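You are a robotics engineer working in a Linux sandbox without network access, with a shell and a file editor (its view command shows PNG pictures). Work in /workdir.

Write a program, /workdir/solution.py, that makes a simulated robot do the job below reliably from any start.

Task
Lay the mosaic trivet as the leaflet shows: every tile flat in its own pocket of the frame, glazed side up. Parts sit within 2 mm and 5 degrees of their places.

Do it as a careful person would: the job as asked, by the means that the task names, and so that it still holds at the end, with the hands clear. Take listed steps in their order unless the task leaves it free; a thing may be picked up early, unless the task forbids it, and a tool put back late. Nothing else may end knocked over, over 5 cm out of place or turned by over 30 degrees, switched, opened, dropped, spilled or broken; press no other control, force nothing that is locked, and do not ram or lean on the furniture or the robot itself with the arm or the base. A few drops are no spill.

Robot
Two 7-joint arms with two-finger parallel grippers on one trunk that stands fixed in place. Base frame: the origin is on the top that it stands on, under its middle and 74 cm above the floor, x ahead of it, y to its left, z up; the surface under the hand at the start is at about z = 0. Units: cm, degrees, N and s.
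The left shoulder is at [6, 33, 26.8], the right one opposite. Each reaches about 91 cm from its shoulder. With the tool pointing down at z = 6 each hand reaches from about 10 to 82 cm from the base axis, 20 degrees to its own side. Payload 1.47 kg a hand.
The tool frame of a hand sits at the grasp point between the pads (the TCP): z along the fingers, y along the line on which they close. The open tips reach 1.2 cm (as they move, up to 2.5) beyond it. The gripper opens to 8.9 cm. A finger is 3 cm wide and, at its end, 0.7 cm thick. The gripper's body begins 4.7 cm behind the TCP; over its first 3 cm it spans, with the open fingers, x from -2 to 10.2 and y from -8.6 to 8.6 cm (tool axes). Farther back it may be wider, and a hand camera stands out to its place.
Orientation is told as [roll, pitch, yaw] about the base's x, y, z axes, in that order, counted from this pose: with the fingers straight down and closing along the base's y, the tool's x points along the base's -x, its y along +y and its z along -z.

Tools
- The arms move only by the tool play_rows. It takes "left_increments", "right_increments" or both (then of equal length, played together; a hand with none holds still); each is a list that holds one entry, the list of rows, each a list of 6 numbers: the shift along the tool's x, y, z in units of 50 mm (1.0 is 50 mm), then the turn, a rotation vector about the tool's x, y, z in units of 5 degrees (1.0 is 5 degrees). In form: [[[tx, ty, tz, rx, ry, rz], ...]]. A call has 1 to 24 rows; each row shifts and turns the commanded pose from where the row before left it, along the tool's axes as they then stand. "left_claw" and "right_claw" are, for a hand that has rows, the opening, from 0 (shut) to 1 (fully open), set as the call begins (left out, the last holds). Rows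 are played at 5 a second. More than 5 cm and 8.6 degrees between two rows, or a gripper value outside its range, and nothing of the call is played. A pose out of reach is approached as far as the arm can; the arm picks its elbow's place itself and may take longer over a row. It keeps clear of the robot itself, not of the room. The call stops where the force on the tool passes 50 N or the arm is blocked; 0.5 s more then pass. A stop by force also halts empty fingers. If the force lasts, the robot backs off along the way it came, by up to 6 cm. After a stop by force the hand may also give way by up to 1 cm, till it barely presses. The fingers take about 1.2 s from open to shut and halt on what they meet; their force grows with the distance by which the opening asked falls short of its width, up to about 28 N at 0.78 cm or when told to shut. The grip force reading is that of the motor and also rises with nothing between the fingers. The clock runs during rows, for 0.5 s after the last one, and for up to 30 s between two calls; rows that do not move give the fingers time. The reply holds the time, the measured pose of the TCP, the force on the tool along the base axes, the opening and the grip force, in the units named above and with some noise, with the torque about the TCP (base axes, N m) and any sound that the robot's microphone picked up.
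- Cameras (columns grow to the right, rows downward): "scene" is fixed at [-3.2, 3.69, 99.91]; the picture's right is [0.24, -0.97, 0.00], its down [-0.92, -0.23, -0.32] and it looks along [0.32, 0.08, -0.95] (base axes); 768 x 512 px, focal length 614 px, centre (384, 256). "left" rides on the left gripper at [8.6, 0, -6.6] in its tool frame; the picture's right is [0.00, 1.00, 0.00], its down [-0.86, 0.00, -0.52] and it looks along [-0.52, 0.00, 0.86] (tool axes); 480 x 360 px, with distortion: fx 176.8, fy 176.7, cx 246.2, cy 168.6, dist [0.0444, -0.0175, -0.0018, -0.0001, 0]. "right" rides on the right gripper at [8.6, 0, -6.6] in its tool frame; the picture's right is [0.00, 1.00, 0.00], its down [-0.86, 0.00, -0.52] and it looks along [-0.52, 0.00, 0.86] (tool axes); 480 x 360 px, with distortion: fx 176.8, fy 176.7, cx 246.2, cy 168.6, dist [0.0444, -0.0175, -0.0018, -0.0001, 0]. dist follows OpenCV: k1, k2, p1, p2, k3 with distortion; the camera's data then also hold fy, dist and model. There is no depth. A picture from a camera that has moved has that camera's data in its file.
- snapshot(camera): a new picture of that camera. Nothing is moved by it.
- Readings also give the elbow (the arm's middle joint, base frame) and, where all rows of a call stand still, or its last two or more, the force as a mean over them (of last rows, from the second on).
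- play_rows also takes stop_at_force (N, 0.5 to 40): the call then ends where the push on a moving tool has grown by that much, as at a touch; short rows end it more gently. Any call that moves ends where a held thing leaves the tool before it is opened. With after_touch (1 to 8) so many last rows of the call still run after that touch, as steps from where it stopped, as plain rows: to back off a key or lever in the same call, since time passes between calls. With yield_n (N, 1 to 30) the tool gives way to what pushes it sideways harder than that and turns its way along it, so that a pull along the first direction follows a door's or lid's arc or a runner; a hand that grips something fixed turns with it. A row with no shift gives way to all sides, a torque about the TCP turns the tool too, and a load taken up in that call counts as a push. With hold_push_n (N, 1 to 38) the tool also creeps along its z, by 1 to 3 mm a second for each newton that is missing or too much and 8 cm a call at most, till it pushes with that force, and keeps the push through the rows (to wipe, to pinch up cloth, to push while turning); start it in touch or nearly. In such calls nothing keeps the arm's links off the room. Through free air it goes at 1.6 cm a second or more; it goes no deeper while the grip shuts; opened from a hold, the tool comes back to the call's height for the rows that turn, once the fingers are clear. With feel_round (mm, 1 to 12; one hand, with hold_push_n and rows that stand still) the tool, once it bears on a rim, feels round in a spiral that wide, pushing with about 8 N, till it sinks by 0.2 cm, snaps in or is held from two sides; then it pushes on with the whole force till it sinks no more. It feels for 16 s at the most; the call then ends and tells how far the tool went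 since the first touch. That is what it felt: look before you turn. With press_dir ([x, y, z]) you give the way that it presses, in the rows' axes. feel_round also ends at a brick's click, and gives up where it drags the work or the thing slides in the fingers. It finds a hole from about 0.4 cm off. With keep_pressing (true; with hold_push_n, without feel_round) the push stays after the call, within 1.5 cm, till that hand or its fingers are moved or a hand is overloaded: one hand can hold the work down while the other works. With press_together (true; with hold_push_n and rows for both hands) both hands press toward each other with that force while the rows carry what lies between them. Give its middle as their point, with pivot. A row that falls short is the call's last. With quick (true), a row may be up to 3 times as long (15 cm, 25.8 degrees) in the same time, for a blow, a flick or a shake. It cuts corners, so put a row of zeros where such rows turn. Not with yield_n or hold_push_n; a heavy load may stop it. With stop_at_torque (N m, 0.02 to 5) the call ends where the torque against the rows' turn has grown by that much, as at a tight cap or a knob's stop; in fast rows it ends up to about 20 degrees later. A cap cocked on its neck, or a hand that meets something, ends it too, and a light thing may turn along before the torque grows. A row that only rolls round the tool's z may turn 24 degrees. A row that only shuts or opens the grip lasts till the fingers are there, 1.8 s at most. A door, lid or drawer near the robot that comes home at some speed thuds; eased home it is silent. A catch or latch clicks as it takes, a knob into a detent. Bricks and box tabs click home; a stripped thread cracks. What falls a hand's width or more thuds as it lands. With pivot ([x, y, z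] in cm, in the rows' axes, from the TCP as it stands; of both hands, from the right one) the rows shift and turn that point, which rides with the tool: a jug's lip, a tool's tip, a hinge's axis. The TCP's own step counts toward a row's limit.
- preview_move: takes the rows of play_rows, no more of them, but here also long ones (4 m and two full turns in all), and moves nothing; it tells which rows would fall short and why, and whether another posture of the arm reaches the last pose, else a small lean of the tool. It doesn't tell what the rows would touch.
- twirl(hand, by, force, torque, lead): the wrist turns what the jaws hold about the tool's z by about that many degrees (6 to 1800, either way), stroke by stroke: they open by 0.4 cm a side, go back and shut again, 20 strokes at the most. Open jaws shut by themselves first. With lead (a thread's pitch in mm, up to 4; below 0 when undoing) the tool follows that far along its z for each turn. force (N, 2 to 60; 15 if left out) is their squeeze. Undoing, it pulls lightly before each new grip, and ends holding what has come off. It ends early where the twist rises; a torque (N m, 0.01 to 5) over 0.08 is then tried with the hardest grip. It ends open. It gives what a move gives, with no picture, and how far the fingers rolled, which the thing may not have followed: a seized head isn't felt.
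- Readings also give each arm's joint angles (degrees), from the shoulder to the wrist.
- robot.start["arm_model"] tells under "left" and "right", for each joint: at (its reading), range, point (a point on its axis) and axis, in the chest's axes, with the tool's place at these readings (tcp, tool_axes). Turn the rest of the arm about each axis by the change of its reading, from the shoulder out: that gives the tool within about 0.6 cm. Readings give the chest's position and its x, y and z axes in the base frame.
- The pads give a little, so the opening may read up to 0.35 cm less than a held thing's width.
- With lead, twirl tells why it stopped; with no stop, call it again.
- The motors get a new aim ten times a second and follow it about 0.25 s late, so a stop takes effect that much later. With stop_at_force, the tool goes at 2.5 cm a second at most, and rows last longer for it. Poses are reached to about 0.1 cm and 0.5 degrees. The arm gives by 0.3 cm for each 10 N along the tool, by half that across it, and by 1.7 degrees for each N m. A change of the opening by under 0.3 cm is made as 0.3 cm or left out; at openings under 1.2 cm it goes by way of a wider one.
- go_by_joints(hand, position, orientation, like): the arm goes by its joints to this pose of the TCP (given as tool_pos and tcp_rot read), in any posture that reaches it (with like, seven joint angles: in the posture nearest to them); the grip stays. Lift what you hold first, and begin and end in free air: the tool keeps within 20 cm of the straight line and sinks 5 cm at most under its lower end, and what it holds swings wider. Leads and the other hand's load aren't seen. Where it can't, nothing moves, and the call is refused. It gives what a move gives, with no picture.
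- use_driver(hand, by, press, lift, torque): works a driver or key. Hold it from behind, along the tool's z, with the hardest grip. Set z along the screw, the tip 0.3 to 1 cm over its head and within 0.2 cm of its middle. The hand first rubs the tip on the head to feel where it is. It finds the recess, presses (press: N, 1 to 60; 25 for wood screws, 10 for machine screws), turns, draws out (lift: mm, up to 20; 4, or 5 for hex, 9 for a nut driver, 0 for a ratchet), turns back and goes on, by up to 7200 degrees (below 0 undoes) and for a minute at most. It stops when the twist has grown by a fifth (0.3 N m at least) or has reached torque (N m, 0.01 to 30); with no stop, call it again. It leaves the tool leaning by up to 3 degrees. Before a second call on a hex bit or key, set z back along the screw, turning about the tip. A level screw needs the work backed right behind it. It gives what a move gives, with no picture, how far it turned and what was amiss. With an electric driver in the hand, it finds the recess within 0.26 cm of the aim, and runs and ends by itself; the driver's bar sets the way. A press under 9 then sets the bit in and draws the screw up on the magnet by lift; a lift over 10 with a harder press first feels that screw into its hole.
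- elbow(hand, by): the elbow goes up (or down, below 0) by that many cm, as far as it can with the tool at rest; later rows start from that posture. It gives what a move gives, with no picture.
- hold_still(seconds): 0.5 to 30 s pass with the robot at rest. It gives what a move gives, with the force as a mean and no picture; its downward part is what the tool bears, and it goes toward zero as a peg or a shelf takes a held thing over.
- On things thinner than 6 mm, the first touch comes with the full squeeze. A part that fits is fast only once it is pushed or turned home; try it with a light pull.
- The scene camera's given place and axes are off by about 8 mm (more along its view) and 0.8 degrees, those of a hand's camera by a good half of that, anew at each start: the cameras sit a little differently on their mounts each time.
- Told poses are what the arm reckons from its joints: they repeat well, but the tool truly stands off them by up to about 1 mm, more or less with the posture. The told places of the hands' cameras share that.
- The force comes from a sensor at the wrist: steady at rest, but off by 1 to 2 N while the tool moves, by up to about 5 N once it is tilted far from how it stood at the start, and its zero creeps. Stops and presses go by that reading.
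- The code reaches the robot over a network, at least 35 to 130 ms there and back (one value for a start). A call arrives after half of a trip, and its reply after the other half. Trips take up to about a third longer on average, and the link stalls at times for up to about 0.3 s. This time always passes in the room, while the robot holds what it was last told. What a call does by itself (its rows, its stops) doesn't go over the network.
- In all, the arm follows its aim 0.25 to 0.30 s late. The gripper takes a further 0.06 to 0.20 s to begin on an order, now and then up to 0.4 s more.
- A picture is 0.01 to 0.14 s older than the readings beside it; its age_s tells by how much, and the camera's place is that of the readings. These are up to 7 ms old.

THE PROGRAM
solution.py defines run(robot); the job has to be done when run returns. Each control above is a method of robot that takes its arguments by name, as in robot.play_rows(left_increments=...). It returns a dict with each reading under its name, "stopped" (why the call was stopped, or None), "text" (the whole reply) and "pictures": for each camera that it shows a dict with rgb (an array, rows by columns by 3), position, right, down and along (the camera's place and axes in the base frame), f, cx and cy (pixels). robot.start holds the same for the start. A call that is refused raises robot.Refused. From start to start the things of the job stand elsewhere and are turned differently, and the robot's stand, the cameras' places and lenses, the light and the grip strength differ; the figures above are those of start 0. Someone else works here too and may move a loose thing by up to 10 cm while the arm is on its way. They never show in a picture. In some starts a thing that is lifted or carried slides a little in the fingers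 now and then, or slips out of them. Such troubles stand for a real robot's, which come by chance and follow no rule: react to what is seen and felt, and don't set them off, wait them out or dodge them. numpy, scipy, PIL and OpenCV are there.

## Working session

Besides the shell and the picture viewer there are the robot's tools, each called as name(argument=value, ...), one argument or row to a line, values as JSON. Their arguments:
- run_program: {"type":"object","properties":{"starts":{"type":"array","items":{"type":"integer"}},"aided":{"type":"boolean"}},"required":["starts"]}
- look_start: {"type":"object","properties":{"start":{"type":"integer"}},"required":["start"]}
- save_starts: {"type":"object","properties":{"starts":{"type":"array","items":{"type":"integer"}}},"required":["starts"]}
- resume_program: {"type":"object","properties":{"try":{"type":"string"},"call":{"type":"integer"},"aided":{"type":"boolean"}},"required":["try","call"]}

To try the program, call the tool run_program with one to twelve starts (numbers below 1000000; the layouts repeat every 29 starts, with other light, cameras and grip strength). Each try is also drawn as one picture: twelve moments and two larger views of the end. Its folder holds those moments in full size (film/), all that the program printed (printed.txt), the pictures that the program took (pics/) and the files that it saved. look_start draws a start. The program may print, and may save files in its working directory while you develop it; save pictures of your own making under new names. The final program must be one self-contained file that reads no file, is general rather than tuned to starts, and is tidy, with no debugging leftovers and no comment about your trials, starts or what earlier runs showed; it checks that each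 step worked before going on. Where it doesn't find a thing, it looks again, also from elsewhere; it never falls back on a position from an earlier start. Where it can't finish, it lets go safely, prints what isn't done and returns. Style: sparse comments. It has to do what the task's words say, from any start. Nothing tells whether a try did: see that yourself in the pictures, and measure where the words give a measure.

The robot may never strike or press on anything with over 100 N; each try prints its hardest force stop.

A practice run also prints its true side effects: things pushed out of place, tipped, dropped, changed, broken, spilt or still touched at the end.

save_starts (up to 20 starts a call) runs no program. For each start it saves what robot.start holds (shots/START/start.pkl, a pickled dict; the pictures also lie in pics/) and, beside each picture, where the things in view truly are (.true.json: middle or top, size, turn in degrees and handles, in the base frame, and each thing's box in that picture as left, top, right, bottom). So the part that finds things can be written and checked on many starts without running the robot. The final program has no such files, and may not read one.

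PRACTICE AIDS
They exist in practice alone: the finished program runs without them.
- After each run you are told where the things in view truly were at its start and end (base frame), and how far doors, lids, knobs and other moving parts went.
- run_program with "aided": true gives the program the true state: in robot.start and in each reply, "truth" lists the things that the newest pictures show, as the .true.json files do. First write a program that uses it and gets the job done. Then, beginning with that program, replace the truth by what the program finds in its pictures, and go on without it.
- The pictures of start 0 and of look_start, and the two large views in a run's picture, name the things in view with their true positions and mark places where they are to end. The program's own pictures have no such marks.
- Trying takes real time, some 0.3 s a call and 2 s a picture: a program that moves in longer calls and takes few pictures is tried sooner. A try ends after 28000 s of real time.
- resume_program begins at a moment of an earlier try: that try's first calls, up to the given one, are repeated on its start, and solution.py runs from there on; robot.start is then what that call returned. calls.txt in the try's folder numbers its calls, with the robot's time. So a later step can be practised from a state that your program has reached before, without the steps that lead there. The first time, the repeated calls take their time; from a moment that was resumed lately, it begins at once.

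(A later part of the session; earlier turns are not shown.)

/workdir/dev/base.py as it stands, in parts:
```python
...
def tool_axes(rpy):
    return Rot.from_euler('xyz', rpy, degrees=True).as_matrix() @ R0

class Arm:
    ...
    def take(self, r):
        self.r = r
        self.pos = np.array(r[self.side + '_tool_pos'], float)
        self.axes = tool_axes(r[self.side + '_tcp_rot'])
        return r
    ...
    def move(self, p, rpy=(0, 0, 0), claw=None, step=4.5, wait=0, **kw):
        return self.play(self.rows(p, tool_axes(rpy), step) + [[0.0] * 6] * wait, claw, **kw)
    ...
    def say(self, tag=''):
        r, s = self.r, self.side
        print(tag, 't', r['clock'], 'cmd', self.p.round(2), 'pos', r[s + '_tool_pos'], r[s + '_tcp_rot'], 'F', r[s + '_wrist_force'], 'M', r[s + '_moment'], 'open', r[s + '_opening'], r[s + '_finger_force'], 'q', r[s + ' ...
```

View /workdir/v/a.png

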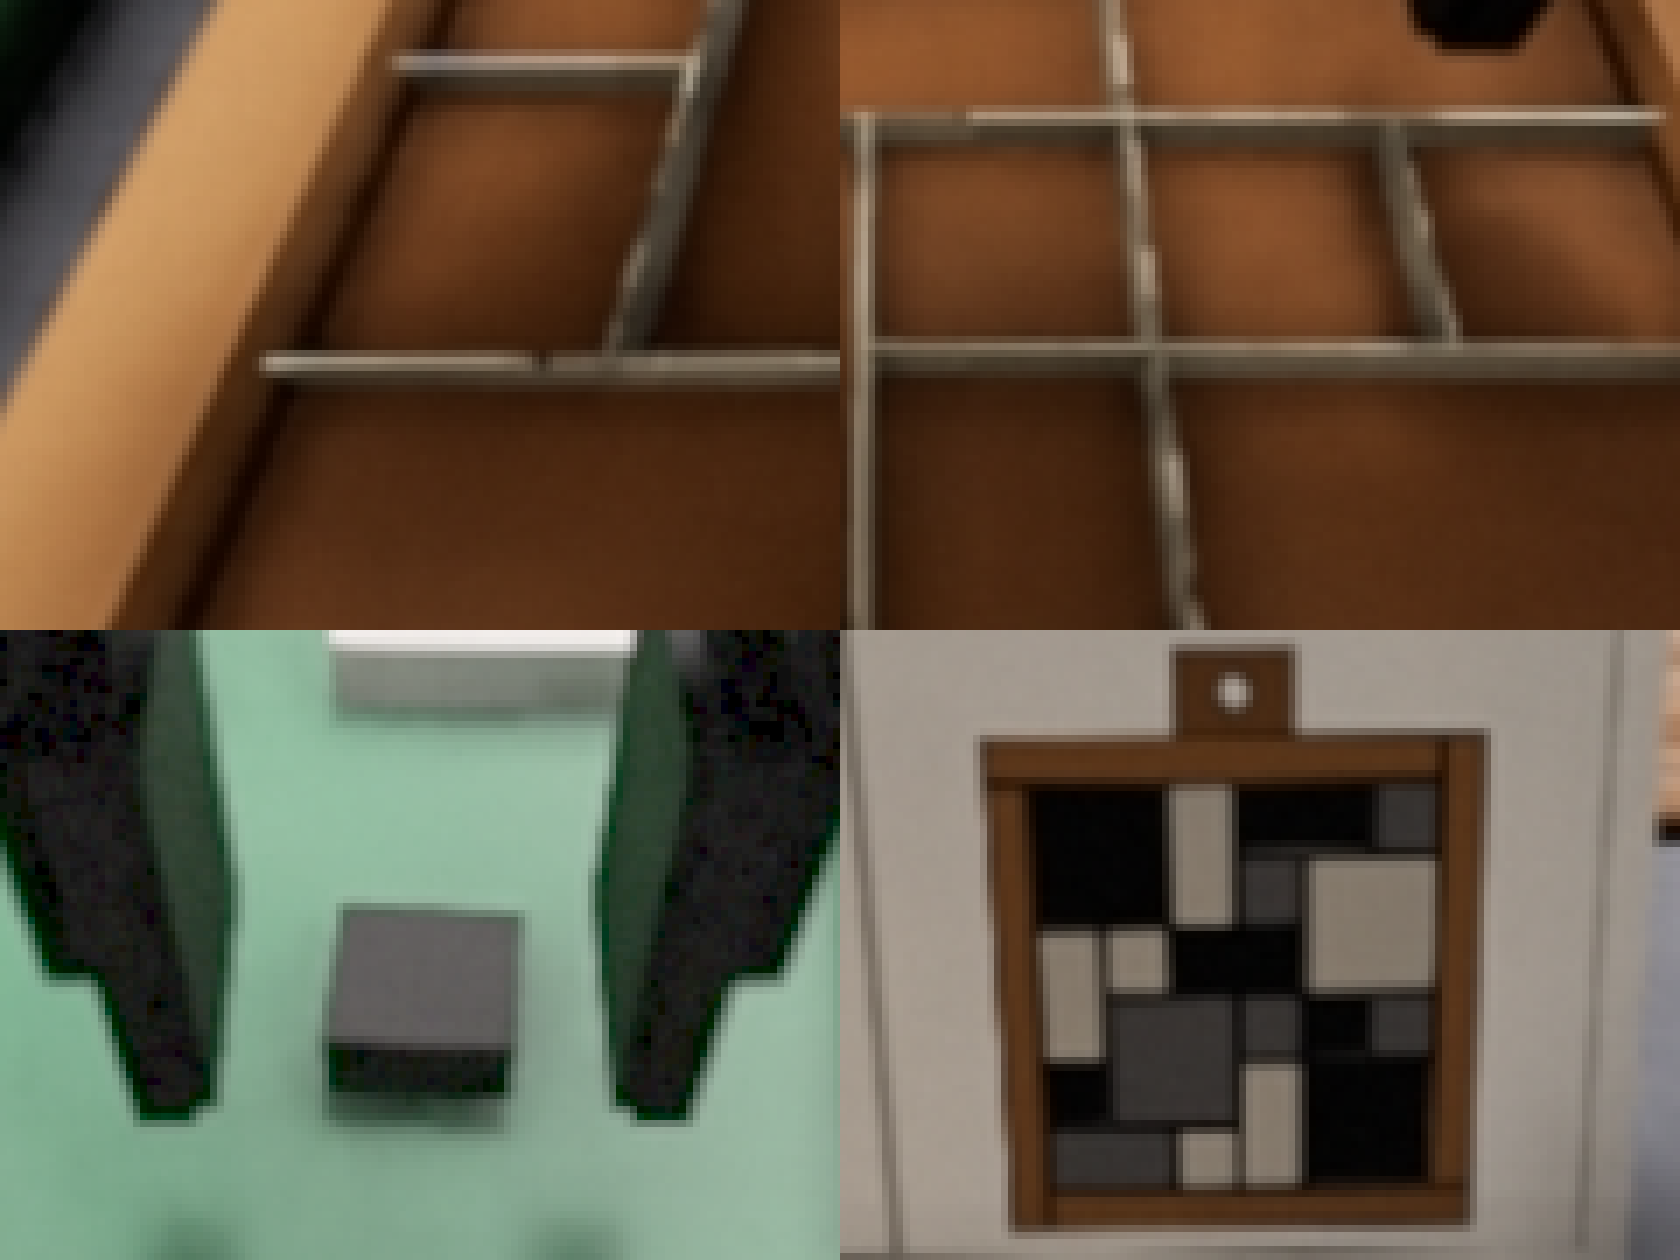

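```bash
cd /workdir; python3 -c "
import pickle,numpy as np,cv2,json,collections
allp=[]
for i in range(29):
    th={}
    for c in ['scene','left','right']:
        for t in json.load(open(f'shots/{i}/pics/000_{c}.true.json'))['things']:
            th[(t['name'],tuple(t['centre']))]=t
    fr=[t for t in th.values() if 'tile' not in t['name']][0]
    T=[t for t in th.values() if 'tile' in t['name']]
    P=np.array([t['centre'][:2] for t in T])
    dl=np.hypot(*(P-[6,33]).T); dr=np.hypot(*(P-[6,-33]).T)
    o=np.argsort(dl)[:3]
    print(i,fr['centre'][:2],[(T[k]['name'][:-5],P[k].tolist(),T[k]['yaw'],round(float(dl[k]),1),round(float(dr[k]),1)) for k in o if dl[k]<24], 'minR',dr.min().round(1),'maxL',dl.max().round(1))
    allp+=list(P-fr['centre'][:2])
allp=np.array(allp);print(allp.min(0),allp.max(0))
for i in range(0,32,3):
    s=pickle.load(open(f'shots/{i}/start.pkl','rb'))
    for c in ['left','right']:
        p=s['pictures'][c]; print(i,c,p['f'],p['fy'],p['cx'],p['cy'],p['dist'],(p['position']-s[c+'_tool_pos']).round(2),p['along'],s[c+'_joint angles'],s['arm_model'][c]['point'][0],p['rgb'].shape, 'dist' in s['pictures']['scene'])
"
```

```text
0 [36.0, 15.0] [('oblong white', [26.0, 40.2], 152.0, 21.3, 75.9), ('large grey', [27.3, 33.3], -88.0, 21.3, 69.6)] minR 26.6 maxL 58.3
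1 [36.0, 15.0] [('large grey', [27.3, 33.3], -88.0, 21.3, 69.6)] minR 26.2 maxL 63.6
2 [31.0, 20.0] [('large grey', [22.3, 38.3], -88.0, 17.1, 73.1)] minR 25.9 maxL 57.6
3 [36.0, 20.0] [('large grey', [27.3, 38.3], -88.0, 21.9, 74.4)] minR 31.6 maxL 61.8
4 [31.0, 20.0] [('large grey', [22.3, 38.3], -88.0, 17.1, 73.1)] minR 24.1 maxL 60.2
5 [36.0, 20.0] [('large grey', [27.3, 38.3], -88.0, 21.9, 74.4)] minR 27.7 maxL 58.4
6 [36.0, 10.0] [('large grey', [27.3, 28.3], -88.0, 21.8, 64.9), ('oblong white', [27.3, 43.7], -94.0, 23.8, 79.6)] minR 26.2 maxL 64.5
7 [36.0, 15.0] [('large grey', [27.3, 33.3], -88.0, 21.3, 69.6)] minR 25.7 maxL 63.4
8 [31.0, 20.0] [('large grey', [22.3, 38.3], -88.0, 17.1, 73.1)] minR 25.3 maxL 56.4
9 [31.0, 15.0] [('large grey', [22.3, 33.3], -88.0, 16.3, 68.3), ('oblong white', [21.8, 45.9], 31.0, 20.4, 80.5)] minR 22.3 maxL 62.6
10 [31.0, 20.0] [('large grey', [22.3, 38.3], -88.0, 17.1, 73.1)] minR 25.0 maxL 60.7
11 [31.0, 20.0] [('large grey', [22.3, 38.3], -88.0, 17.1, 73.1), ('oblong white', [21.3, 49.9], 173.0, 22.8, 84.3)] minR 24.5 maxL 59.8
12 [36.0, 5.0] [('large grey', [27.3, 23.3], -88.0, 23.4, 60.2)] minR 21.7 maxL 71.9
13 [31.0, 15.0] [('large grey', [22.3, 33.3], -88.0, 16.3, 68.3), ('oblong white', [22.3, 48.7], -94.0, 22.6, 83.3), ('oblong white', [27.6, 43.3], -13.0, 23.9, 79.3)] minR 21.7 maxL 58.2
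14 [31.0, 5.0] [('oblong white', [22.1, 40.8], 62.0, 17.9, 75.5), ('large grey', [22.3, 23.3], -88.0, 19.0, 58.6)] minR 17.5 maxL 69.5
15 [31.0, 15.0] [('large grey', [22.3, 33.3], -88.0, 16.3, 68.3), ('oblong white', [22.3, 48.7], -94.0, 22.6, 83.3)] minR 20.6 maxL 57.0
16 [36.0, 15.0] [('large grey', [27.3, 33.3], -88.0, 21.3, 69.6)] minR 27.9 maxL 66.5
17 [31.0, 20.0] [('large grey', [22.3, 38.3], -88.0, 17.1, 73.1)] minR 24.9 maxL 52.9
18 [31.0, 10.0] [('large grey', [22.3, 28.3], -88.0, 17.0, 63.4), ('oblong white', [22.3, 43.7], -94.0, 19.5, 78.4)] minR 18.8 maxL 67.6
19 [36.0, 15.0] [('large grey', [27.3, 33.3], -88.0, 21.3, 69.6)] minR 26.4 maxL 58.7
20 [31.0, 20.0] [('large grey', [22.3, 38.3], -88.0, 17.1, 73.1)] minR 27.1 maxL 52.3
21 [36.0, 10.0] [('large grey', [27.3, 28.3], -88.0, 21.8, 64.9), ('oblong white', [27.3, 43.7], -94.0, 23.8, 79.6)] minR 22.9 maxL 68.0
22 [36.0, 5.0] [('oblong white', [26.9, 30.2], -68.0, 21.1, 66.6), ('large grey', [27.3, 23.3], -88.0, 23.4, 60.2)] minR 21.9 maxL 73.3
23 [31.0, 10.0] [('large grey', [22.3, 28.3], -88.0, 17.0, 63.4), ('oblong white', [20.5, 44.3], 136.0, 18.4, 78.6)] minR 18.8 maxL 62.6
24 [36.0, 15.0] [('large grey', [27.3, 33.3], -88.0, 21.3, 69.6)] minR 25.2 maxL 62.2
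25 [31.0, 20.0] [('large grey', [22.3, 38.3], -88.0, 17.1, 73.1)] minR 23.0 maxL 56.5
26 [31.0, 20.0] [('large grey', [22.3, 38.3], -88.0, 17.1, 73.1)] minR 25.3 maxL 61.1
27 [36.0, 15.0] [('large grey', [27.3, 33.3], -88.0, 21.3, 69.6)] minR 26.1 maxL 64.1
28 [38.0, 9.8] [('large grey', [27.3, 28.3], -88.0, 21.8, 64.9), ('oblong white', [27.3, 43.7], -94.0, 23.8, 79.6)] minR 22.3 maxL 66.8
[-11.4 -37.4] [10.7 37.5]
0 left 176.8 176.7 246.2 168.6 [ 0.0444 -0.0175 -0.0018 -0.0001  0.    ] [-8.67 -0.08  6.58] [ 0.5171  0.0015 -0.8559] [60.8, -20.5, -22.0, 121.0, -7.7, 78.2, -138.3] [6.0, 33.0, 0.0] (360, 480, 3) False
0 right 176.8 176.7 246.2 168.6 [ 0.0444 -0.0175 -0.0018 -0.0001  0.    ] [-8.68  0.    6.68] [ 0.5171  0.0045 -0.8559] [73.0, -44.7, -43.2, 130.7, -28.8, 85.7, -138.6] [6.0, -33.0, 0.0] (360, 480, 3) False
3 left 176.8 176.7 246.2 168.6 [ 0.0444 -0.0175 -0.0018 -0.0001  0.    ] [-8.73 -0.05  6.6 ] [ 0.518   0.001  -0.8554] [61.2, -24.2, -23.4, 125.0, -9.6, 77.6, -138.2] [6.0, 33.0, 0.0] (360, 480, 3) False
3 right 176.8 176.7 246.2 168.6 [ 0.0444 -0.0175 -0.0018 -0.0001  0.    ] [-8.61  0.06  6.68] [ 5.183e-01  6.000e-04 -8.552e-01] [78.4, -34.8, -49.5, 131.4, -26.8, 74.7, -137.9] [6.0, -33.0, 0.0] (360, 480, 3) False
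6 left 176.8 176.7 246.2 168.6 [ 0.0444 -0.0175 -0.0018 -0.0001  0.    ] [-8.61 -0.06  6.55] [ 5.197e-01  5.000e-04 -8.544e-01] [31.7, -7.3, 9.4, 111.5, 1.2, 75.6, -139.2] [6.0, 33.0, 0.0] (360, 480, 3) False
6 right 176.8 176.7 246.2 168.6 [ 0.0444 -0.0175 -0.0018 -0.0001  0.    ] [-8.71 -0.02  6.66] [ 5.178e-01  7.000e-04 -8.555e-01] [-59.1, -37.1, 43.0, 126.0, 24.5, 83.5, 154.7] [6.0, -33.0, 0.0] (360, 480, 3) False
9 left 176.8 176.7 246.2 168.6 [ 0.0444 -0.0175 -0.0018 -0.0001  0.    ] [-8.7   0.01  6.6 ] [ 5.160e-01  6.000e-04 -8.566e-01] [44.6, -8.2, -16.0, 120.2, -2.4, 67.8, -150.3] [6.0, 33.0, 0.0] (360, 480, 3) False
9 right 176.8 176.7 246.2 168.6 [ 0.0444 -0.0175 -0.0018 -0.0001  0.    ] [-8.6   0.06  6.63] [ 0.5176  0.0012 -0.8557] [101.2, -35.8, -86.0, 107.6, -36.6, 78.0, -155.1] [6.0, -33.0, 0.0] (360, 480, 3) False
12 left 176.8 176.7 246.2 168.6 [ 0.0444 -0.0175 -0.0018 -0.0001  0.    ] [-8.64  0.1   6.6 ] [ 0.5164  0.001  -0.8563] [27.8, 6.9, 11.2, 88.8, -1.3, 84.4, -141.0] [6.0, 33.0, 0.0] (360, 480, 3) False
12 right 176.8 176.7 246.2 168.6 [ 0.0444 -0.0175 -0.0018 -0.0001  0.    ] [-8.58 -0.05  6.65] [ 0.5168  0.0013 -0.8562] [-62.4, -22.4, 29.8, 121.7, 11.2, 78.1, 143.3] [6.0, -33.0, 0.0] (360, 480, 3) False
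15 left 176.8 176.7 246.2 168.6 [ 0.0444 -0.0175 -0.0018 -0.0001  0.    ] [-8.56 -0.02  6.59] [ 5.179e-01 -4.000e-04 -8.555e-01] [31.8, -6.4, -2.7, 115.9, -0.3, 70.5, -150.7] [6.0, 33.0, 0.0] (360, 480, 3) False
15 right 176.8 176.7 246.2 168.6 [ 0.0444 -0.0175 -0.0018 -0.0001  0.    ] [-8.72 -0.08  6.69] [ 0.5183  0.0013 -0.8552] [72.7, -45.7, -40.9, 126.7, -27.9, 90.9, -139.2] [6.0, -33.0, 0.0] (360, 480, 3) False
18 left 176.8 176.7 246.2 168.6 [ 0.0444 -0.0175 -0.0018 -0.0001  0.    ] [-8.68 -0.07  6.62] [ 0.5164 -0.     -0.8564] [26.0, 2.7, 9.3, 108.0, -0.4, 69.4, -144.4] [6.0, 33.0, 0.0] (360, 480, 3) False
18 right 176.8 176.7 246.2 168.6 [ 0.0444 -0.0175 -0.0018 -0.0001  0.    ] [-8.64  0.07  6.68] [ 0.5171 -0.0009 -0.856 ] [-68.6, -24.7, 44.8, 121.2, 17.6, 77.5, 149.5] [6.0, -33.0, 0.0] (360, 480, 3) False
21 left 176.8 176.7 246.2 168.6 [ 0.0444 -0.0175 -0.0018 -0.0001  0.    ] [-8.59  0.03  6.61] [ 0.5161  0.0009 -0.8565] [3.9, 19.7, 33.9, 86.6, -11.1, 77.1, -141.1] [6.0, 33.0, 0.0] (360, 480, 3) False
21 right 176.8 176.7 246.2 168.6 [ 0.0444 -0.0175 -0.0018 -0.0001  0.    ] [-8.59 -0.11  6.69] [ 5.158e-01  1.000e-04 -8.568e-01] [70.6, -49.7, -39.1, 127.7, -28.8, 94.2, -139.4] [6.0, -33.0, 0.0] (360, 480, 3) False
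24 left 176.8 176.7 246.2 168.6 [ 0.0444 -0.0175 -0.0018 -0.0001  0.    ] [-8.68 -0.1   6.57] [ 0.518   0.0012 -0.8554] [39.9, -12.0, -1.1, 109.8, -0.3, 82.2, -141.1] [6.0, 33.0, 0.0] (360, 480, 3) False
24 right 176.8 176.7 246.2 168.6 [ 0.0444 -0.0175 -0.0018 -0.0001  0.    ] [-8.68  0.11  6.67] [ 5.175e-01 -5.000e-04 -8.557e-01] [74.4, -43.1, -40.8, 122.7, -26.6, 92.4, -139.1] [6.0, -33.0, 0.0] (360, 480, 3) False
27 left 176.8 176.7 246.2 168.6 [ 0.0444 -0.0175 -0.0018 -0.0001  0.    ] [-8.66 -0.06  6.59] [ 0.5184 -0.0016 -0.8552] [38.8, -13.8, -14.2, 127.6, -3.6, 65.8, -153.4] [6.0, 33.0, 0.0] (360, 480, 3) False
27 right 176.8 176.7 246.2 168.6 [ 0.0444 -0.0175 -0.0018 -0.0001  0.    ] [-8.72  0.07  6.63] [ 5.182e-01 -3.000e-04 -8.553e-01] [-87.9, 44.4, 107.1, 113.7, -42.2, 84.3, -149.5] [6.0, -33.0, 0.0] (360, 480, 3) False
30 left 176.8 176.7 246.2 168.6 [ 0.0444 -0.0175 -0.0018 -0.0001  0.    ] [-8.73  0.03  6.57] [ 5.199e-01 -3.000e-04 -8.543e-01] [45.1, -17.5, -8.4, 124.2, -2.7, 73.1, -142.3] [6.0, 33.0, 0.0] (360, 480, 3) False
30 right 176.8 176.7 246.2 168.6 [ 0.0444 -0.0175 -0.0018 -0.0001  0.    ] [-8.54  0.04  6.66] [ 0.5183  0.0009 -0.8552] [78.0, -35.6, -48.4, 130.2, -26.6, 76.7, -138.0] [6.0, -33.0, 0.0] (360, 480, 3) False
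```

```bash
cd /workdir; cat >> dev/base.py <<'EOF'

from scipy.optimize import least_squares
class Chain:
    def __init__(self, start, side):
        m = start['arm_model'][side]
        self.at = np.array(m['at']); self.range = np.array(m['range'])
        self.point = np.array(m['point']) + start['chest position']
        self.axis = np.array(m['axis']); self.tcp = np.array(m['tcp']) + start['chest position']
        self.tool = np.array(m['tool_axes']).T
    def fk(self, q):
        turns = Rot.from_rotvec(self.axis * np.radians(np.array(q) - self.at)[:, None]).as_matrix()
        R, t, pts = np.eye(3), np.zeros(3), []
        for T, a in zip(turns, self.point):
            pts.append(R @ a + t)
            t = t + R @ (a - T @ a); R = R @ T
        return R @ self.tcp + t, R @ self.tool, np.array(pts)
    def ik(self, p, yaw, q5):
        s = self.axis[0][2]
        az = np.degrees(np.arctan2(p[1] - self.point[0][1], p[0] - self.point[0][0]))
        R = tool_axes((0, 0, yaw))
        flip = abs(q5) > 90
        q = np.array([s * az, 0, 0, 130, q5, -35 if flip else 35, (s * (az - yaw) + (180 if flip else 0)) % 360 - 180])
        def f(q):
            a, B, _ = self.fk(q)
            return np.r_[a - p, 30 * Rot.from_matrix(R.T @ B).as_rotvec(), 0.1 * (q[4] - q5)]
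        r = least_squares(f, q, method='lm')
        return r.x, np.abs(r.fun).max()
EOF
cd dev; python3 -c "
from base import *
np.set_printoptions(suppress=True,linewidth=200)
s=pickle.load(open('../shots/2/start.pkl','rb'))
for side,y in (('left',33),('right',-33)):
  c=Chain(s,side)
  for q5 in (0,150,-150):
    for r in (15,18,21,23,30,40,50,54,56,60,68,70,72):
        q,e=c.ik(np.array([6+r,y,4.]),0,q5)
        if e<.01: print(side,q5,r,q.round(0),c.fk(q)[2][[3,4]].round(0).tolist())
"
```

```text
left 0 15 [ -0. -64.   0. 193.  -0.  51. 180.] [[-18.0, 33.0, 44.0], [13.0, 33.0, 29.0]]
left 0 18 [ -0. -42.   0. 187.   0.  36. 180.] [[-10.0, 33.0, 52.0], [16.0, 33.0, 29.0]]
left 0 21 [ -0. -30.   0. 181.   0.  29. 180.] [[-4.0, 33.0, 55.0], [19.0, 33.0, 29.0]]
left 0 23 [ -0. -24.   0. 177.  -0.  27. 180.] [[-1.0, 33.0, 56.0], [21.0, 33.0, 29.0]]
left 0 30 [ -0.  -8.   0. 163.  -0.  25. 180.] [[7.0, 33.0, 57.0], [28.0, 33.0, 29.0]]
left 0 40 [  0.   8.  -0. 144.  -0.  28. 180.] [[15.0, 33.0, 55.0], [38.0, 33.0, 29.0]]
left 0 50 [ -0.  22.  -0. 122.  -0.  36. 180.] [[22.0, 33.0, 52.0], [48.0, 33.0, 29.0]]
left 0 54 [ -0.  28.  -0. 112.  -0.  40. 180.] [[25.0, 33.0, 50.0], [52.0, 33.0, 29.0]]
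left 0 56 [ -0.  32.  -0. 107.  -0.  42. 180.] [[26.0, 33.0, 49.0], [54.0, 33.0, 29.0]]
left 0 60 [ -0.  38.  -0.  95.  -0.  47. 180.] [[28.0, 33.0, 47.0], [58.0, 33.0, 29.0]]
left 0 68 [ -0.  55.  -0.  66.  -0.  59. 180.] [[33.0, 33.0, 39.0], [66.0, 33.0, 29.0]]
left 0 70 [ -0.  61.  -0.  55.  -0.  64. 180.] [[34.0, 33.0, 36.0], [68.0, 33.0, 29.0]]
left 0 72 [ -0.  71.  -0.  37.  -0.  73. 180.] [[35.0, 33.0, 32.0], [70.0, 33.0, 29.0]]
left 150 15 [-13793.     17.  13807.    166.    150.    -28.     42.] [[8.0, 40.0, 56.0], [27.0, 28.0, 29.0]]
left 150 18 [-13777.     15.  13789.    160.    150.    -28.     39.] [[10.0, 39.0, 56.0], [30.0, 28.0, 29.0]]
left 150 21 [-14118.     14.  14129.    154.    150.    -30.     37.] [[13.0, 39.0, 55.0], [33.0, 28.0, 29.0]]
left 150 23 [-14467.     15.  14477.    149.    150.    -30.     36.] [[14.0, 39.0, 55.0], [35.0, 29.0, 29.0]]
left 150 30 [-13722.     22.  13731.    135.    150.    -35.     33.] [[19.0, 39.0, 53.0], [42.0, 29.0, 29.0]]
left 150 40 [-747.   35.  758.  111.  150.  -44.   28.] [[25.0, 39.0, 48.0], [53.0, 29.0, 29.0]]
left 150 50 [-1458.    52.  1472.    79.   150.   -57.    21.] [[31.0, 38.0, 41.0], [63.0, 30.0, 29.0]]
left 150 54 [-733.   61.  751.   61.  150.  -65.   17.] [[34.0, 37.0, 37.0], [67.0, 31.0, 29.0]]
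left 150 56 [-730.   68.  751.   47.  150.  -71.   13.] [[35.0, 35.0, 34.0], [69.0, 31.0, 29.0]]
left -150 15 [ 13793.     17. -13807.    166.   -150.    -28.    -42.] [[8.0, 26.0, 56.0], [27.0, 38.0, 29.0]]
left -150 18 [ 13777.     15. -13789.    160.   -150.    -28.    -39.] [[10.0, 27.0, 56.0], [30.0, 38.0, 29.0]]
left -150 21 [ 14118.     14. -14129.    154.   -150.    -30.    -37.] [[13.0, 27.0, 55.0], [33.0, 38.0, 29.0]]
left -150 23 [ 11947.     15. -11957.    149.   -150.    -30.    -36.] [[14.0, 27.0, 55.0], [35.0, 37.0, 29.0]]
left -150 30 [ 13722.     22. -13731.    135.   -150.    -35.    -33.] [[19.0, 27.0, 53.0], [42.0, 37.0, 29.0]]
left -150 40 [ 2547.    35. -2558.   111.  -150.   -44.   -28.] [[25.0, 27.0, 48.0], [53.0, 37.0, 29.0]]
left -150 50 [ 1458.    52. -1472.    79.  -150.   -57.   -21.] [[31.0, 28.0, 41.0], [63.0, 36.0, 29.0]]
left -150 54 [ 733.   61. -751.   61. -150.  -65.  -17.] [[34.0, 29.0, 37.0], [67.0, 35.0, 29.0]]
left -150 56 [ 730.   68. -751.   47. -150.  -71.  -13.] [[35.0, 31.0, 34.0], [69.0, 35.0, 29.0]]
right 0 15 [   0.  -64.    0.  193.    0.   51. -180.] [[-18.0, -33.0, 44.0], [13.0, -33.0, 29.0]]
right 0 18 [   0.  -42.    0.  187.   -0.   36. -180.] [[-10.0, -33.0, 52.0], [16.0, -33.0, 29.0]]
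right 0 21 [   0.  -30.    0.  181.    0.   29. -180.] [[-4.0, -33.0, 55.0], [19.0, -33.0, 29.0]]
right 0 23 [   0.  -24.    0.  177.    0.   27. -180.] [[-1.0, -33.0, 56.0], [21.0, -33.0, 29.0]]
right 0 30 [   0.   -8.    0.  163.   -0.   25. -180.] [[7.0, -33.0, 57.0], [28.0, -33.0, 29.0]]
right 0 40 [   0.    8.   -0.  144.    0.   28. -180.] [[15.0, -33.0, 55.0], [38.0, -33.0, 29.0]]
right 0 50 [   0.   22.   -0.  122.    0.   36. -180.] [[22.0, -33.0, 52.0], [48.0, -33.0, 29.0]]
right 0 54 [   0.   28.   -0.  112.    0.   40. -180.] [[25.0, -33.0, 50.0], [52.0, -33.0, 29.0]]
right 0 56 [   0.   32.   -0.  107.    0.   42. -180.] [[26.0, -33.0, 49.0], [54.0, -33.0, 29.0]]
right 0 60 [   0.   38.   -0.   95.    0.   47. -180.] [[28.0, -33.0, 47.0], [58.0, -33.0, 29.0]]
right 0 68 [   0.   55.   -0.   66.   -0.   59. -180.] [[33.0, -33.0, 39.0], [66.0, -33.0, 29.0]]
right 0 70 [   0.   61.   -0.   55.   -0.   64. -180.] [[34.0, -33.0, 36.0], [68.0, -33.0, 29.0]]
right 0 72 [   0.   71.   -0.   37.    0.   73. -180.] [[35.0, -33.0, 31.0], [70.0, -33.0, 29.0]]
right 150 15 [-13793.     17.  13807.    166.    150.    -28.     42.] [[8.0, -40.0, 56.0], [27.0, -28.0, 29.0]]
right 150 18 [-13777.     15.  13789.    160.    150.    -29.     39.] [[10.0, -39.0, 56.0], [30.0, -28.0, 29.0]]
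right 150 21 [-14118.     14.  14129.    154.    150.    -30.     37.] [[13.0, -39.0, 55.0], [33.0, -28.0, 29.0]]
right 150 23 [-16627.     15.  16638.    149.    150.    -31.     36.] [[14.0, -39.0, 55.0], [35.0, -29.0, 29.0]]
right 150 30 [-13722.     22.  13732.    135.    150.    -35.     33.] [[19.0, -39.0, 53.0], [42.0, -29.0, 29.0]]
right 150 40 [-27.  35.  38. 111. 150. -44.  28.] [[25.0, -39.0, 48.0], [53.0, -29.0, 29.0]]
right 150 50 [-1458.    52.  1472.    79.   150.   -57.    21.] [[31.0, -38.0, 41.0], [63.0, -30.0, 29.0]]
right 150 54 [-733.   61.  751.   61.  150.  -65.   17.] [[34.0, -37.0, 37.0], [67.0, -31.0, 29.0]]
right 150 56 [-730.   68.  751.   47.  150.  -71.   13.] [[35.0, -35.0, 34.0], [69.0, -31.0, 29.0]]
right -150 15 [ 13793.     17. -13807.    166.   -150.    -28.    -42.] [[8.0, -26.0, 56.0], [27.0, -38.0, 29.0]]
right -150 18 [ 13777.     15. -13789.    160.   -150.    -28.    -39.] [[10.0, -27.0, 56.0], [30.0, -38.0, 29.0]]
right -150 21 [ 13938.    -14. -13949.    154.   -150.    -30.    -37.] [[13.0, -27.0, 55.0], [33.0, -38.0, 29.0]]
right -150 23 [ 14467.     15. -14478.    149.   -150.    -31.    -36.] [[14.0, -27.0, 55.0], [35.0, -37.0, 29.0]]
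right -150 30 [ 13722.     22. -13732.    135.   -150.    -35.    -33.] [[19.0, -27.0, 53.0], [42.0, -37.0, 29.0]]
right -150 40 [ 2907.    35. -2918.   111.  -150.   -44.   -28.] [[25.0, -27.0, 48.0], [53.0, -37.0, 29.0]]
right -150 50 [ 1458.    52. -1473.    79.  -150.   -57.   -21.] [[31.0, -28.0, 41.0], [63.0, -36.0, 29.0]]
right -150 54 [ 733.   61. -751.   61. -150.  -65.  -17.] [[34.0, -29.0, 37.0], [67.0, -35.0, 29.0]]
right -150 56 [ 730.   68. -751.   47. -150.  -71.  -13.] [[35.0, -31.0, 34.0], [69.0, -35.0, 29.0]]
```

```bash
cd /workdir; cat dev/base.py > solution.py; cat >> solution.py <<'EOF'

def run(robot):
    L, R = Arm(robot, 'left'), Arm(robot, 'right')
    log = []
    def snap(c, tag):
        r = robot.snapshot(camera=c); log.append((tag, c, r))
    fx, fy = robot.start['truth'][0]['centre'][:2]
    def sync(A, r):
        A.take(r); A.p, A.R = A.pos.copy(), A.axes.copy(); A.say('sync')
    L.move([fx + 12, fy, 24], (0, -25, 0), wait=2); snap('left', 'leaf')
    L.move([fx + 10, fy - 11, 17], (0, -15, 0), wait=2); snap('left', 'leaf')
    L.move([30, 25, 28], (0, 0, 20)); L.say()
    try:
        r = robot.go_by_joints(hand='left', position=[30, 25, 28], orientation=[0, 0, 20], like=[20, -10, 0, 120, 160, -60, 30])
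        print(r['text']); sync(L, r)
    except robot.Refused as e:
        print('refused', e)
    snap('scene', 's')
    for p, yaw in [([fx + 4, fy, 14], 8), ([fx + 1, fy, 8], -8), ([fx, fy, 8], 45), ([fx, fy, 7], 98), ([fx, fy + 3, 12], 82), ([fx, fy, 7], 10), ([fx, fy, 7], -82), ([fx, fy - 3, 11], -98),
                   ([fx - 6.5, fy + 6.5, 6], -90), ([fx - 6.5, fy + 6.5, 6], 0), ([fx - 6.5, fy + 6.5, 6], 90), ([22.3, 38.3, 6], 90), ([22.3, 38.3, 6], 45), ([30, 55, 6], 0), ([40, 40, 6], 0), ([fx + 6.5, fy - 6.5, 6], 0), ([fx + 1, fy, 8], -8), ([30, 55, 15], 0)]:
        L.move(p, (0, 0, yaw), wait=2); L.say(); print('   elbow', L.r['left_elbow']); snap('left', 'frame')
        if p[0] == 40: snap('scene', 's')
    for p, yaw in [([fx + 4, fy, 14], 8), ([fx + 1, fy, 8], -8), ([fx, fy, 8], -45), ([fx, fy, 7], -82), ([fx, fy - 3, 11], -98),
                   ([fx + 6.5, fy + 6.5, 6], -90), ([fx + 11.5, fy + 6.5, 6], 0), ([fx - 6.5, fy - 6.5, 6], 0), ([fx + 10, fy - 35, 6], 0), ([fx - 10, fy - 35, 6], 0), ([fx + 1, fy, 8], -8)]:
        R.move(p, (0, 0, yaw), wait=2); R.say(); print('   elbow', R.r['right_elbow']); snap('right', 'frame')
    r = robot.preview_move(right_increments=[[[-2, 3, 0, 0, 0, 0], [0, 0, 0, 0, 0, -20]]]); print(r.keys(), r['text'])
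    r = robot.preview_move(right_increments=[[[0, -3, 0, 0, 0, 0]]]); print(r['text'])
    pickle.dump(log, open('log.pkl', 'wb'))
EOF
```

```text
(no output)
```

run_program(
  starts=[2],
  aided=true,
)

```text
start 2: the program ran to its end; ended at 77 s after 68 calls; force stops 0; side effects: none; picture: runs/005_start2/film.png
truly, at the start (base frame, cm): trivet frame middle [31.0, 20.0, 1.1], turned -90.0 degrees; large black tile middle [39.8, 55.8, 0.9], turned -93.0 degrees; large white tile middle [38.0, 2.4, 0.9], turned -83.0 degrees; large grey tile middle [22.3, 38.3, 0.9], turned -88.0 degrees; large black tile middle [23.4, -13.8, 0.9], turned 10.0 degrees; oblong white tile middle [37.7, 38.3, 0.9], turned -84.0 degrees; oblong black tile middle [38.8, -11.4, 0.9], turned 19.0 degrees; oblong white tile middle [28.8, 44.5, 0.9], turned -124.0 degrees; oblong black tile middle [28.3, -3.2, 0.9], turned 2.0 degrees; oblong white tile middle [22.3, 53.7, 0.9], turned -94.0 degrees; oblong grey tile middle [22.7, 1.6, 0.9], turned -4.0 degrees; small grey tile middle [35.0, 48.7, 0.9], turned 152.0 degrees; small grey tile middle [35.8, -16.3, 0.9], turned 59.0 degrees; small white tile middle [32.6, 56.5, 0.9], turned 94.0 degrees; small grey tile middle [30.3, 2.0, 0.9], turned -94.0 degrees; small black tile middle [30.0, 38.3, 0.9], turned -86.0 degrees
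truly, at the end (base frame, cm): trivet frame middle [31.0, 20.0, 1.1], turned -90.0 degrees; large black tile middle [39.8, 55.8, 0.9], turned -93.0 degrees; large white tile middle [38.0, 2.4, 0.9], turned -83.0 degrees; large grey tile middle [22.3, 38.3, 0.9], turned -88.0 degrees; oblong white tile middle [37.7, 38.3, 0.9], turned -84.0 degrees; oblong black tile middle [38.8, -11.4, 0.9], turned 19.0 degrees; oblong white tile middle [28.8, 44.5, 0.9], turned -124.0 degrees; oblong black tile middle [28.3, -3.2, 0.9], turned 2.0 degrees; oblong white tile middle [22.3, 53.7, 0.9], turned -94.0 degrees; oblong grey tile middle [22.7, 1.6, 0.9], turned -4.0 degrees; small grey tile middle [35.0, 48.7, 0.9], turned 152.0 degrees; small grey tile middle [35.8, -16.3, 0.9], turned 59.0 degrees; small white tile middle [32.6, 56.5, 0.9], turned 94.0 degrees; small grey tile middle [30.3, 2.0, 0.9], turned -94.0 degrees; small black tile middle [30.0, 38.3, 0.9], turned -86.0 degrees; small grey tile middle [32.5, -7.0, 0.9], turned -65.0 degrees
 8.88 0.0 q [81.5, 32.9, -25.5, 89.7, 15.5, 60.9, -136.1] None
   elbow [11.19, -13.7, 48.8]
 t 55.9 cmd [32. 20.  8.] pos [31.97, 19.92, 8.04] [-0.1, 0.1, -7.9] F [0.0, -0.2, 0.1] M [0.03, 0.0, 0.0] open 8.88 0.1 q [87.0, 35.8, -27.8, 96.8, 20.1, 52.6, -120.9] None
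   elbow [9.6, -12.3, 47.9]
 t 57.9 cmd [31. 20.  8.] pos [30.94, 20.0, 8.02] [0.0, 0.2, -44.7] F [0.0, 0.2, 0.0] M [-0.03, 0.0, 0.0] open 8.88 0.1 q [93.4, 36.9, -34.4, 97.8, 25.4, 53.1, -86.5] None
   elbow [7.7, -11.79, 47.6]
 t 60.0 cmd [31. 20.  7.] pos [30.97, 19.96, 6.98] [0.0, -0.1, -81.8] F [-0.2, -0.1, 0.2] M [0.01, -0.03, 0.0] open 8.88 0.0 q [97.9, 40.4, -40.3, 97.5, 31.1, 53.9, -52.7] None
   elbow [6.29, -10.7, 46.5]
 t 61.6 cmd [31. 17. 11.] pos [30.96, 16.94, 10.97] [0.1, 0.1, -97.9] F [-0.2, -0.4, 0.1] M [0.05, -0.04, 0.0] open 8.88 0.0 q [104.7, 33.8, -48.3, 103.9, 30.1, 55.9, -38.3] None
   elbow [4.91, -13.4, 49.21]
 t 63.3 cmd [37.5 26.5  6. ] pos [37.49, 26.46, 5.99] [0.1, 0.1, -89.8] F [-0.3, -0.3, 0.2] M [0.05, -0.06, 0.0] open 8.88 0.0 q [83.6, 57.2, -36.4, 67.5, 33.3, 65.1, -43.6] None
   elbow [12.09, -6.58, 39.09]
 t 66.7 cmd [42.5 26.5  6. ] pos [42.42, 26.46, 5.95] [-0.1, -0.2, -0.1] F [-0.1, -0.2, 0.6] M [0.02, -0.01, 0.0] open 8.88 0.1 q [69.5, 60.4, -21.7, 55.3, 20.1, 67.4, -129.5] None
   elbow [17.6, -7.6, 37.0]
 t 68.8 cmd [24.5 13.5  6. ] pos [24.43, 13.39, 6.02] [-0.1, 0.1, 0.0] F [-0.1, -0.2, 0.0] M [0.02, -0.01, -0.01] open 8.88 0.1 q [96.2, 22.6, -28.6, 121.0, 16.6, 40.2, -123.3] None
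   elbow [6.81, -17.3, 52.1]
 t 71.4 cmd [ 41. -15.   6.] pos [40.94, -15.05, 6.0] [-0.1, 0.1, 0.0] F [0.1, -0.1, 0.2] M [0.01, 0.01, -0.01] open 8.88 0.1 q [75.1, 5.4, -47.2, 144.5, 7.3, 32.1, -158.2] None
   elbow [11.3, -27.91, 55.6]
 t 73.5 cmd [ 21. -15.   6.] pos [20.9, -15.07, 5.98] [-0.1, 0.0, 0.0] F [0.1, -0.1, 0.3] M [0.02, 0.01, 0.0] open 8.88 0.1 q [70.0, -31.0, -27.1, 174.7, -23.7, 35.8, -114.1] None
   elbow [4.5, -44.2, 54.31]
 t 76.3 cmd [32. 20.  8.] pos [31.91, 19.97, 7.91] [0.2, 0.2, -7.7] F [-0.4, -0.4, 0.2] M [0.07, -0.07, -0.01] open 8.88 0.1 q [83.5, 34.7, -23.4, 97.3, 17.1, 51.4, -119.2] None
   elbow [10.4, -12.7, 48.08]
dict_keys(['stopped', 'text', 'right hand would fall short', 'truth', 'pictures']) right hand would fall short: row 1, 2 (row 1: the arm is stretched; short by 4.4 cm and 0.0 degrees; no clear posture reaches the last pose from here; it does with the tool turned by [30.0, 1.0, 0.0] degrees about the base axes)
every row is in reach
```

```bash
cd /workdir; head -70 runs/005_start2/printed.txt | cut -c1-250
```

```text
 t 5.1 cmd [30. 25. 28.] pos [30.02, 24.98, 27.97] [-0.4, -0.2, 20.2] F [0.2, -0.5, 0.1] M [0.08, 0.01, 0.0] open 8.88 0.1 q [47.4, -50.1, -20.2, 145.6, -15.5, 82.5, -123.7] None
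clock: 10.2
left_tool_pos: [30.04, 25.03, 27.96]
left_tcp_rot: [-0.2, -0.1, 19.8]
left_wrist_force: [0.0, 0.0, 0.0]
left_moment: [0.0, -0.02, 0.0]
left_opening: 8.88
left_finger_force: 0.1
left_joint angles: [43.1, -15.3, -19.8, 123.2, 174.7, -71.1, 45.5]
left_elbow: [5.1, 36.3, 56.41]
right_tool_pos: [44.13, -14.0, 25.1]
right_tcp_rot: [0.0, 0.0, 0.0]
right_wrist_force: [-0.1, -0.3, -0.1]
right_moment: [0.05, -0.01, 0.0]
right_opening: 8.88
right_finger_force: 0.0
right_joint angles: [73.3, -12.8, -43.4, 122.9, -9.6, 66.8, -145.7]
right_elbow: [8.68, -36.71, 56.2]
chest position: [0.0, -0.01, 26.8]
chest axes: [[1.0, 0.0, 0.0], [0.0, 1.0, 0.0], [0.0, 0.0, 1.0]]
sync t 10.2 cmd [30.04 25.03 27.96] pos [30.04, 25.03, 27.96] [-0.2, -0.1, 19.8] F [0.0, 0.0, 0.0] M [0.0, -0.02, 0.0] open 8.88 0.1 q [43.1, -15.3, -19.8, 123.2, 174.7, -71.1, 45.5] None
 t 12.5 cmd [35. 20. 14.] pos [34.92, 20.03, 13.99] [0.1, 0.1, 8.3] F [-0.1, -0.1, -0.1] M [0.02, -0.02, -0.01] open 8.88 0.0 q [141.0, -16.3, -107.1, 125.8, 159.9, -51.3, 54.5] None
   elbow [16.7, 35.2, 54.49]
 t 13.9 cmd [32. 20.  8.] pos [31.91, 20.03, 7.99] [0.1, 0.3, -7.7] F [0.0, -0.4, 0.1] M [0.05, -0.01, 0.0] open 8.88 0.1 q [143.8, -22.4, -105.0, 136.0, 147.5, -43.0, 55.0] None
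   elbow [19.02, 36.29, 53.39]
 t 16.4 cmd [31. 20.  8.] pos [30.92, 20.01, 7.99] [0.1, 0.1, 45.2] F [0.1, -0.1, -0.1] M [0.03, 0.01, -0.01] open 8.88 0.1 q [143.7, -18.7, -105.7, 137.4, 152.1, -40.9, 104.1] None
   elbow [17.6, 35.31, 54.1]
 t 18.8 cmd [31. 20.  7.] pos [30.95, 20.05, 7.09] [0.2, -0.1, 98.1] F [0.0, -0.3, -0.1] M [0.04, -0.01, 0.0] open 8.88 0.0 q [150.1, -17.2, -113.4, 137.3, 154.4, -38.8, 154.4] None
   elbow [17.6, 34.11, 54.21]
 t 20.4 cmd [31. 23. 12.] pos [30.94, 23.04, 12.07] [0.0, -0.3, 82.3] F [-0.1, -0.4, -0.4] M [0.08, -0.02, 0.0] open 8.88 0.1 q [115.8, -16.5, -83.2, 137.8, 156.8, -46.8, 131.6] None
   elbow [14.1, 37.7, 55.1]
 t 23.3 cmd [31. 20.  7.] pos [30.94, 20.06, 6.99] [0.2, 0.3, 10.1] F [-0.2, -0.1, 0.0] M [0.02, -0.03, 0.01] open 8.88 0.0 q [138.4, -36.0, -93.3, 141.4, 129.7, -49.3, 92.8] None
   elbow [22.51, 40.68, 50.28]
 t 26.8 cmd [31. 20.  7.] pos [30.94, 20.03, 7.0] [-0.3, 0.2, -81.7] F [0.0, -0.3, -0.1] M [0.03, -0.01, -0.01] open 8.88 0.1 q [137.6, -57.9, -86.2, 144.6, 113.0, -66.5, 16.8] None
   elbow [27.69, 45.7, 42.72]
 t 28.4 cmd [31. 17. 11.] pos [30.94, 17.05, 11.01] [-0.2, 0.1, -98.0] F [-0.2, -0.2, -0.2] M [0.02, -0.03, -0.01] open 8.88 0.0 q [142.7, -60.6, -80.6, 139.4, 116.7, -73.8, 2.7] None
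   elbow [29.11, 44.11, 41.9]
 t 30.1 cmd [24.5 26.5  6. ] pos [24.39, 26.48, 6.04] [-0.2, 0.1, -89.8] F [0.2, -0.2, 0.0] M [0.03, 0.01, -0.01] open 8.88 0.1 q [119.7, -61.3, -76.3, 164.0, 111.5, -66.2, 12.8] None
   elbow [22.92, 52.29, 41.99]
 t 33.5 cmd [24.5 26.5  6. ] pos [24.43, 26.52, 6.05] [0.4, 0.2, 0.3] F [-0.2, -0.3, -0.1] M [0.04, -0.04, 0.0] open 8.88 0.0 q [113.7, -39.3, -73.6, 160.8, 125.1, -48.1, 88.6] None
   elbow [17.59, 46.88, 50.4]
 t 37.0 cmd [24.5 26.5  6. ] pos [24.44, 26.49, 5.97] [0.3, -0.1, 90.2] F [-0.1, -0.4, -0.2] M [0.04, -0.02, 0.0] open 8.88 0.0 q [99.9, -15.9, -69.4, 155.6, 152.4, -33.6, 145.1] None
   elbow [11.92, 38.29, 55.5]
 t 38.6 cmd [22.3 38.3  6. ] pos [22.18, 38.25, 6.06] [0.3, -0.1, 90.2] F [0.1, -0.5, 0.0] M [0.08, 0.01, 0.0] open 8.88 0.0 q [66.6, -33.6, -64.4, 164.4, 132.5, -42.7, 135.5] None
   elbow [4.61, 48.0, 52.5]
 t 40.9 cmd [22.3 38.3  6. ] pos [22.18, 38.28, 6.07] [0.2, 0.2, 45.0] F [0.0, -0.2, -0.3] M [0.03, -0.01, 0.0] open 8.88 0.1 q [73.1, -45.6, -68.3, 166.6, 122.6, -51.9, 102.0] None
   elbow [5.0, 53.2, 48.71]
 t 43.1 cmd [30. 55.  6.] pos [29.84, 55.06, 6.07] [0.0, 0.0, 0.3] F [-0.1, -0.3, -0.3] M [0.04, -0.04, 0.0] open 8.88 0.1 q [73.6, -64.5, -90.7, 135.9, 107.9, -71.5, 26.8] None
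   elbow [3.59, 59.9, 39.41]
 t 45.2 cmd [40. 40.  6.] pos [39.83, 40.03, 6.02] [0.1, 0.0, 0.3] F [-0.4, -0.4, 0.0] M [0.05, -0.07, 0.0] open 8.88 0.0 q [107.9, -60.8, -94.4, 130.4, 110.6, -68.5, 53.6] None
   elbow [18.9, 55.91, 40.8]
 t 47.5 cmd [37.5 13.5  6. ] pos [37.44, 13.52, 5.91] [0.1, 0.0, 0.3] F [-0.1, -0.1, -0.1] M [0.02, -0.01, -0.01] open 8.88 0.0 q [155.9, -57.4, -99.4, 123.7, 114.1, -65.7, 91.9] None
   elbow [31.11, 38.52, 41.91]
 t 49.0 cmd [32. 20.  8.] pos [31.88, 20.02, 7.98] [0.2, 0.0, -7.7] F [-0.4, -0.3, 0.0] M [0.03, -0.07, -0.01] open 8.88 0.0 q [137.1, -54.0, -86.4, 142.0, 116.5, -64.6, 86.5] None
   elbow [26.8, 45.1, 44.3]
 t 51.6 cmd [30. 55. 15.] pos [29.81, 55.04, 15.09] [0.0, 0.0, 0.2] F [-0.2, -0.5, 0.0] M [0.08, -0.04, 0.0] open 8.88 0.0 q [69.7, -57.5, -79.2, 129.7, 121.9, -77.2, 19.1] None
   elbow [2.4, 57.49, 43.42]
 t 54.4 cmd [35. 20. 14.] pos [34.95, 19.97, 14.0] [-0.1, 0.0, 8.0] F [0.1, -0.2, 0.3] M [0.03, 0.01, 0.0] open 8.88 0.0 q [81.5, 32.9, -25.5, 89.7, 15.5, 60.9, -136.1] None
   elbow [11.19, -13.7, 48.8]
 t 55.9 cmd [32. 20.  8.] pos [31.97, 19.92, 8.04] [-0.1, 0.1, -7.9] F [0.0, -0.2, 0.1] M [0.03, 0.0, 0.0] open 8.88 0.1 q [87.0, 35.8, -27.8, 96.8, 20.1, 52.6, -120.9] None
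   elbow [9.6, -12.3, 47.9]
 t 57.9 cmd [31. 20.  8.] pos [30.94, 20.0, 8.02] [0.0, 0.2, -44.7] F [0.0, 0.2, 0.0] M [-0.03, 0.0, 0.0] open 8.88 0.1 q [93.4, 36.9, -34.4, 97.8, 25.4, 53.1, -86.5] None
   elbow [7.7, -11.79, 47.6]
 t 60.0 cmd [31. 20.  7.] pos [30.97, 19.96, 6.98] [0.0, -0.1, -81.8] F [-0.2, -0.1, 0.2] M [0.01, -0.03, 0.0] open 8.88 0.0 q [97.9, 40.4, -40.3, 97.5, 31.1, 53.9, -52.7] None
   elbow [6.29, -10.7, 46.5]
 t 61.6 cmd [31. 17. 11.] pos [30.96, 16.94, 10.97] [0.1, 0.1, -97.9] F [-0.2, -0.4, 0.1] M [0.05, -0.04, 0.0] open 8.88 0.0 q [104.7, 33.8, -48.3, 103.9, 30.1, 55.9, -38.3] None
   elbow [4.91, -13.4, 49.21]
 t 63.3 cmd [37.5 26.5  6. ] pos [37.49, 26.46, 5.99] [0.1, 0.1, -89.8] F [-0.3, -0.3, 0.2] M [0.05, -0.06, 0.0] open 8.88 0.0 q [83.6, 57.2, -36.4, 67.5, 33.3, 65.1, -43.6] None
   elbow [12.09, -6.58, 39.09]
 t 66.7 cmd [42.5 26.5  6. ] pos [42.42, 26.46, 5.95] [-0.1, -0.2, -0.1] F [-0.1, -0.2, 0.6] M [0.02, -0.01, 0.0] open 8.88 0.1 q [69.5, 60.4, -21.7, 55.3, 20.1, 67.4, -129.5] None
```

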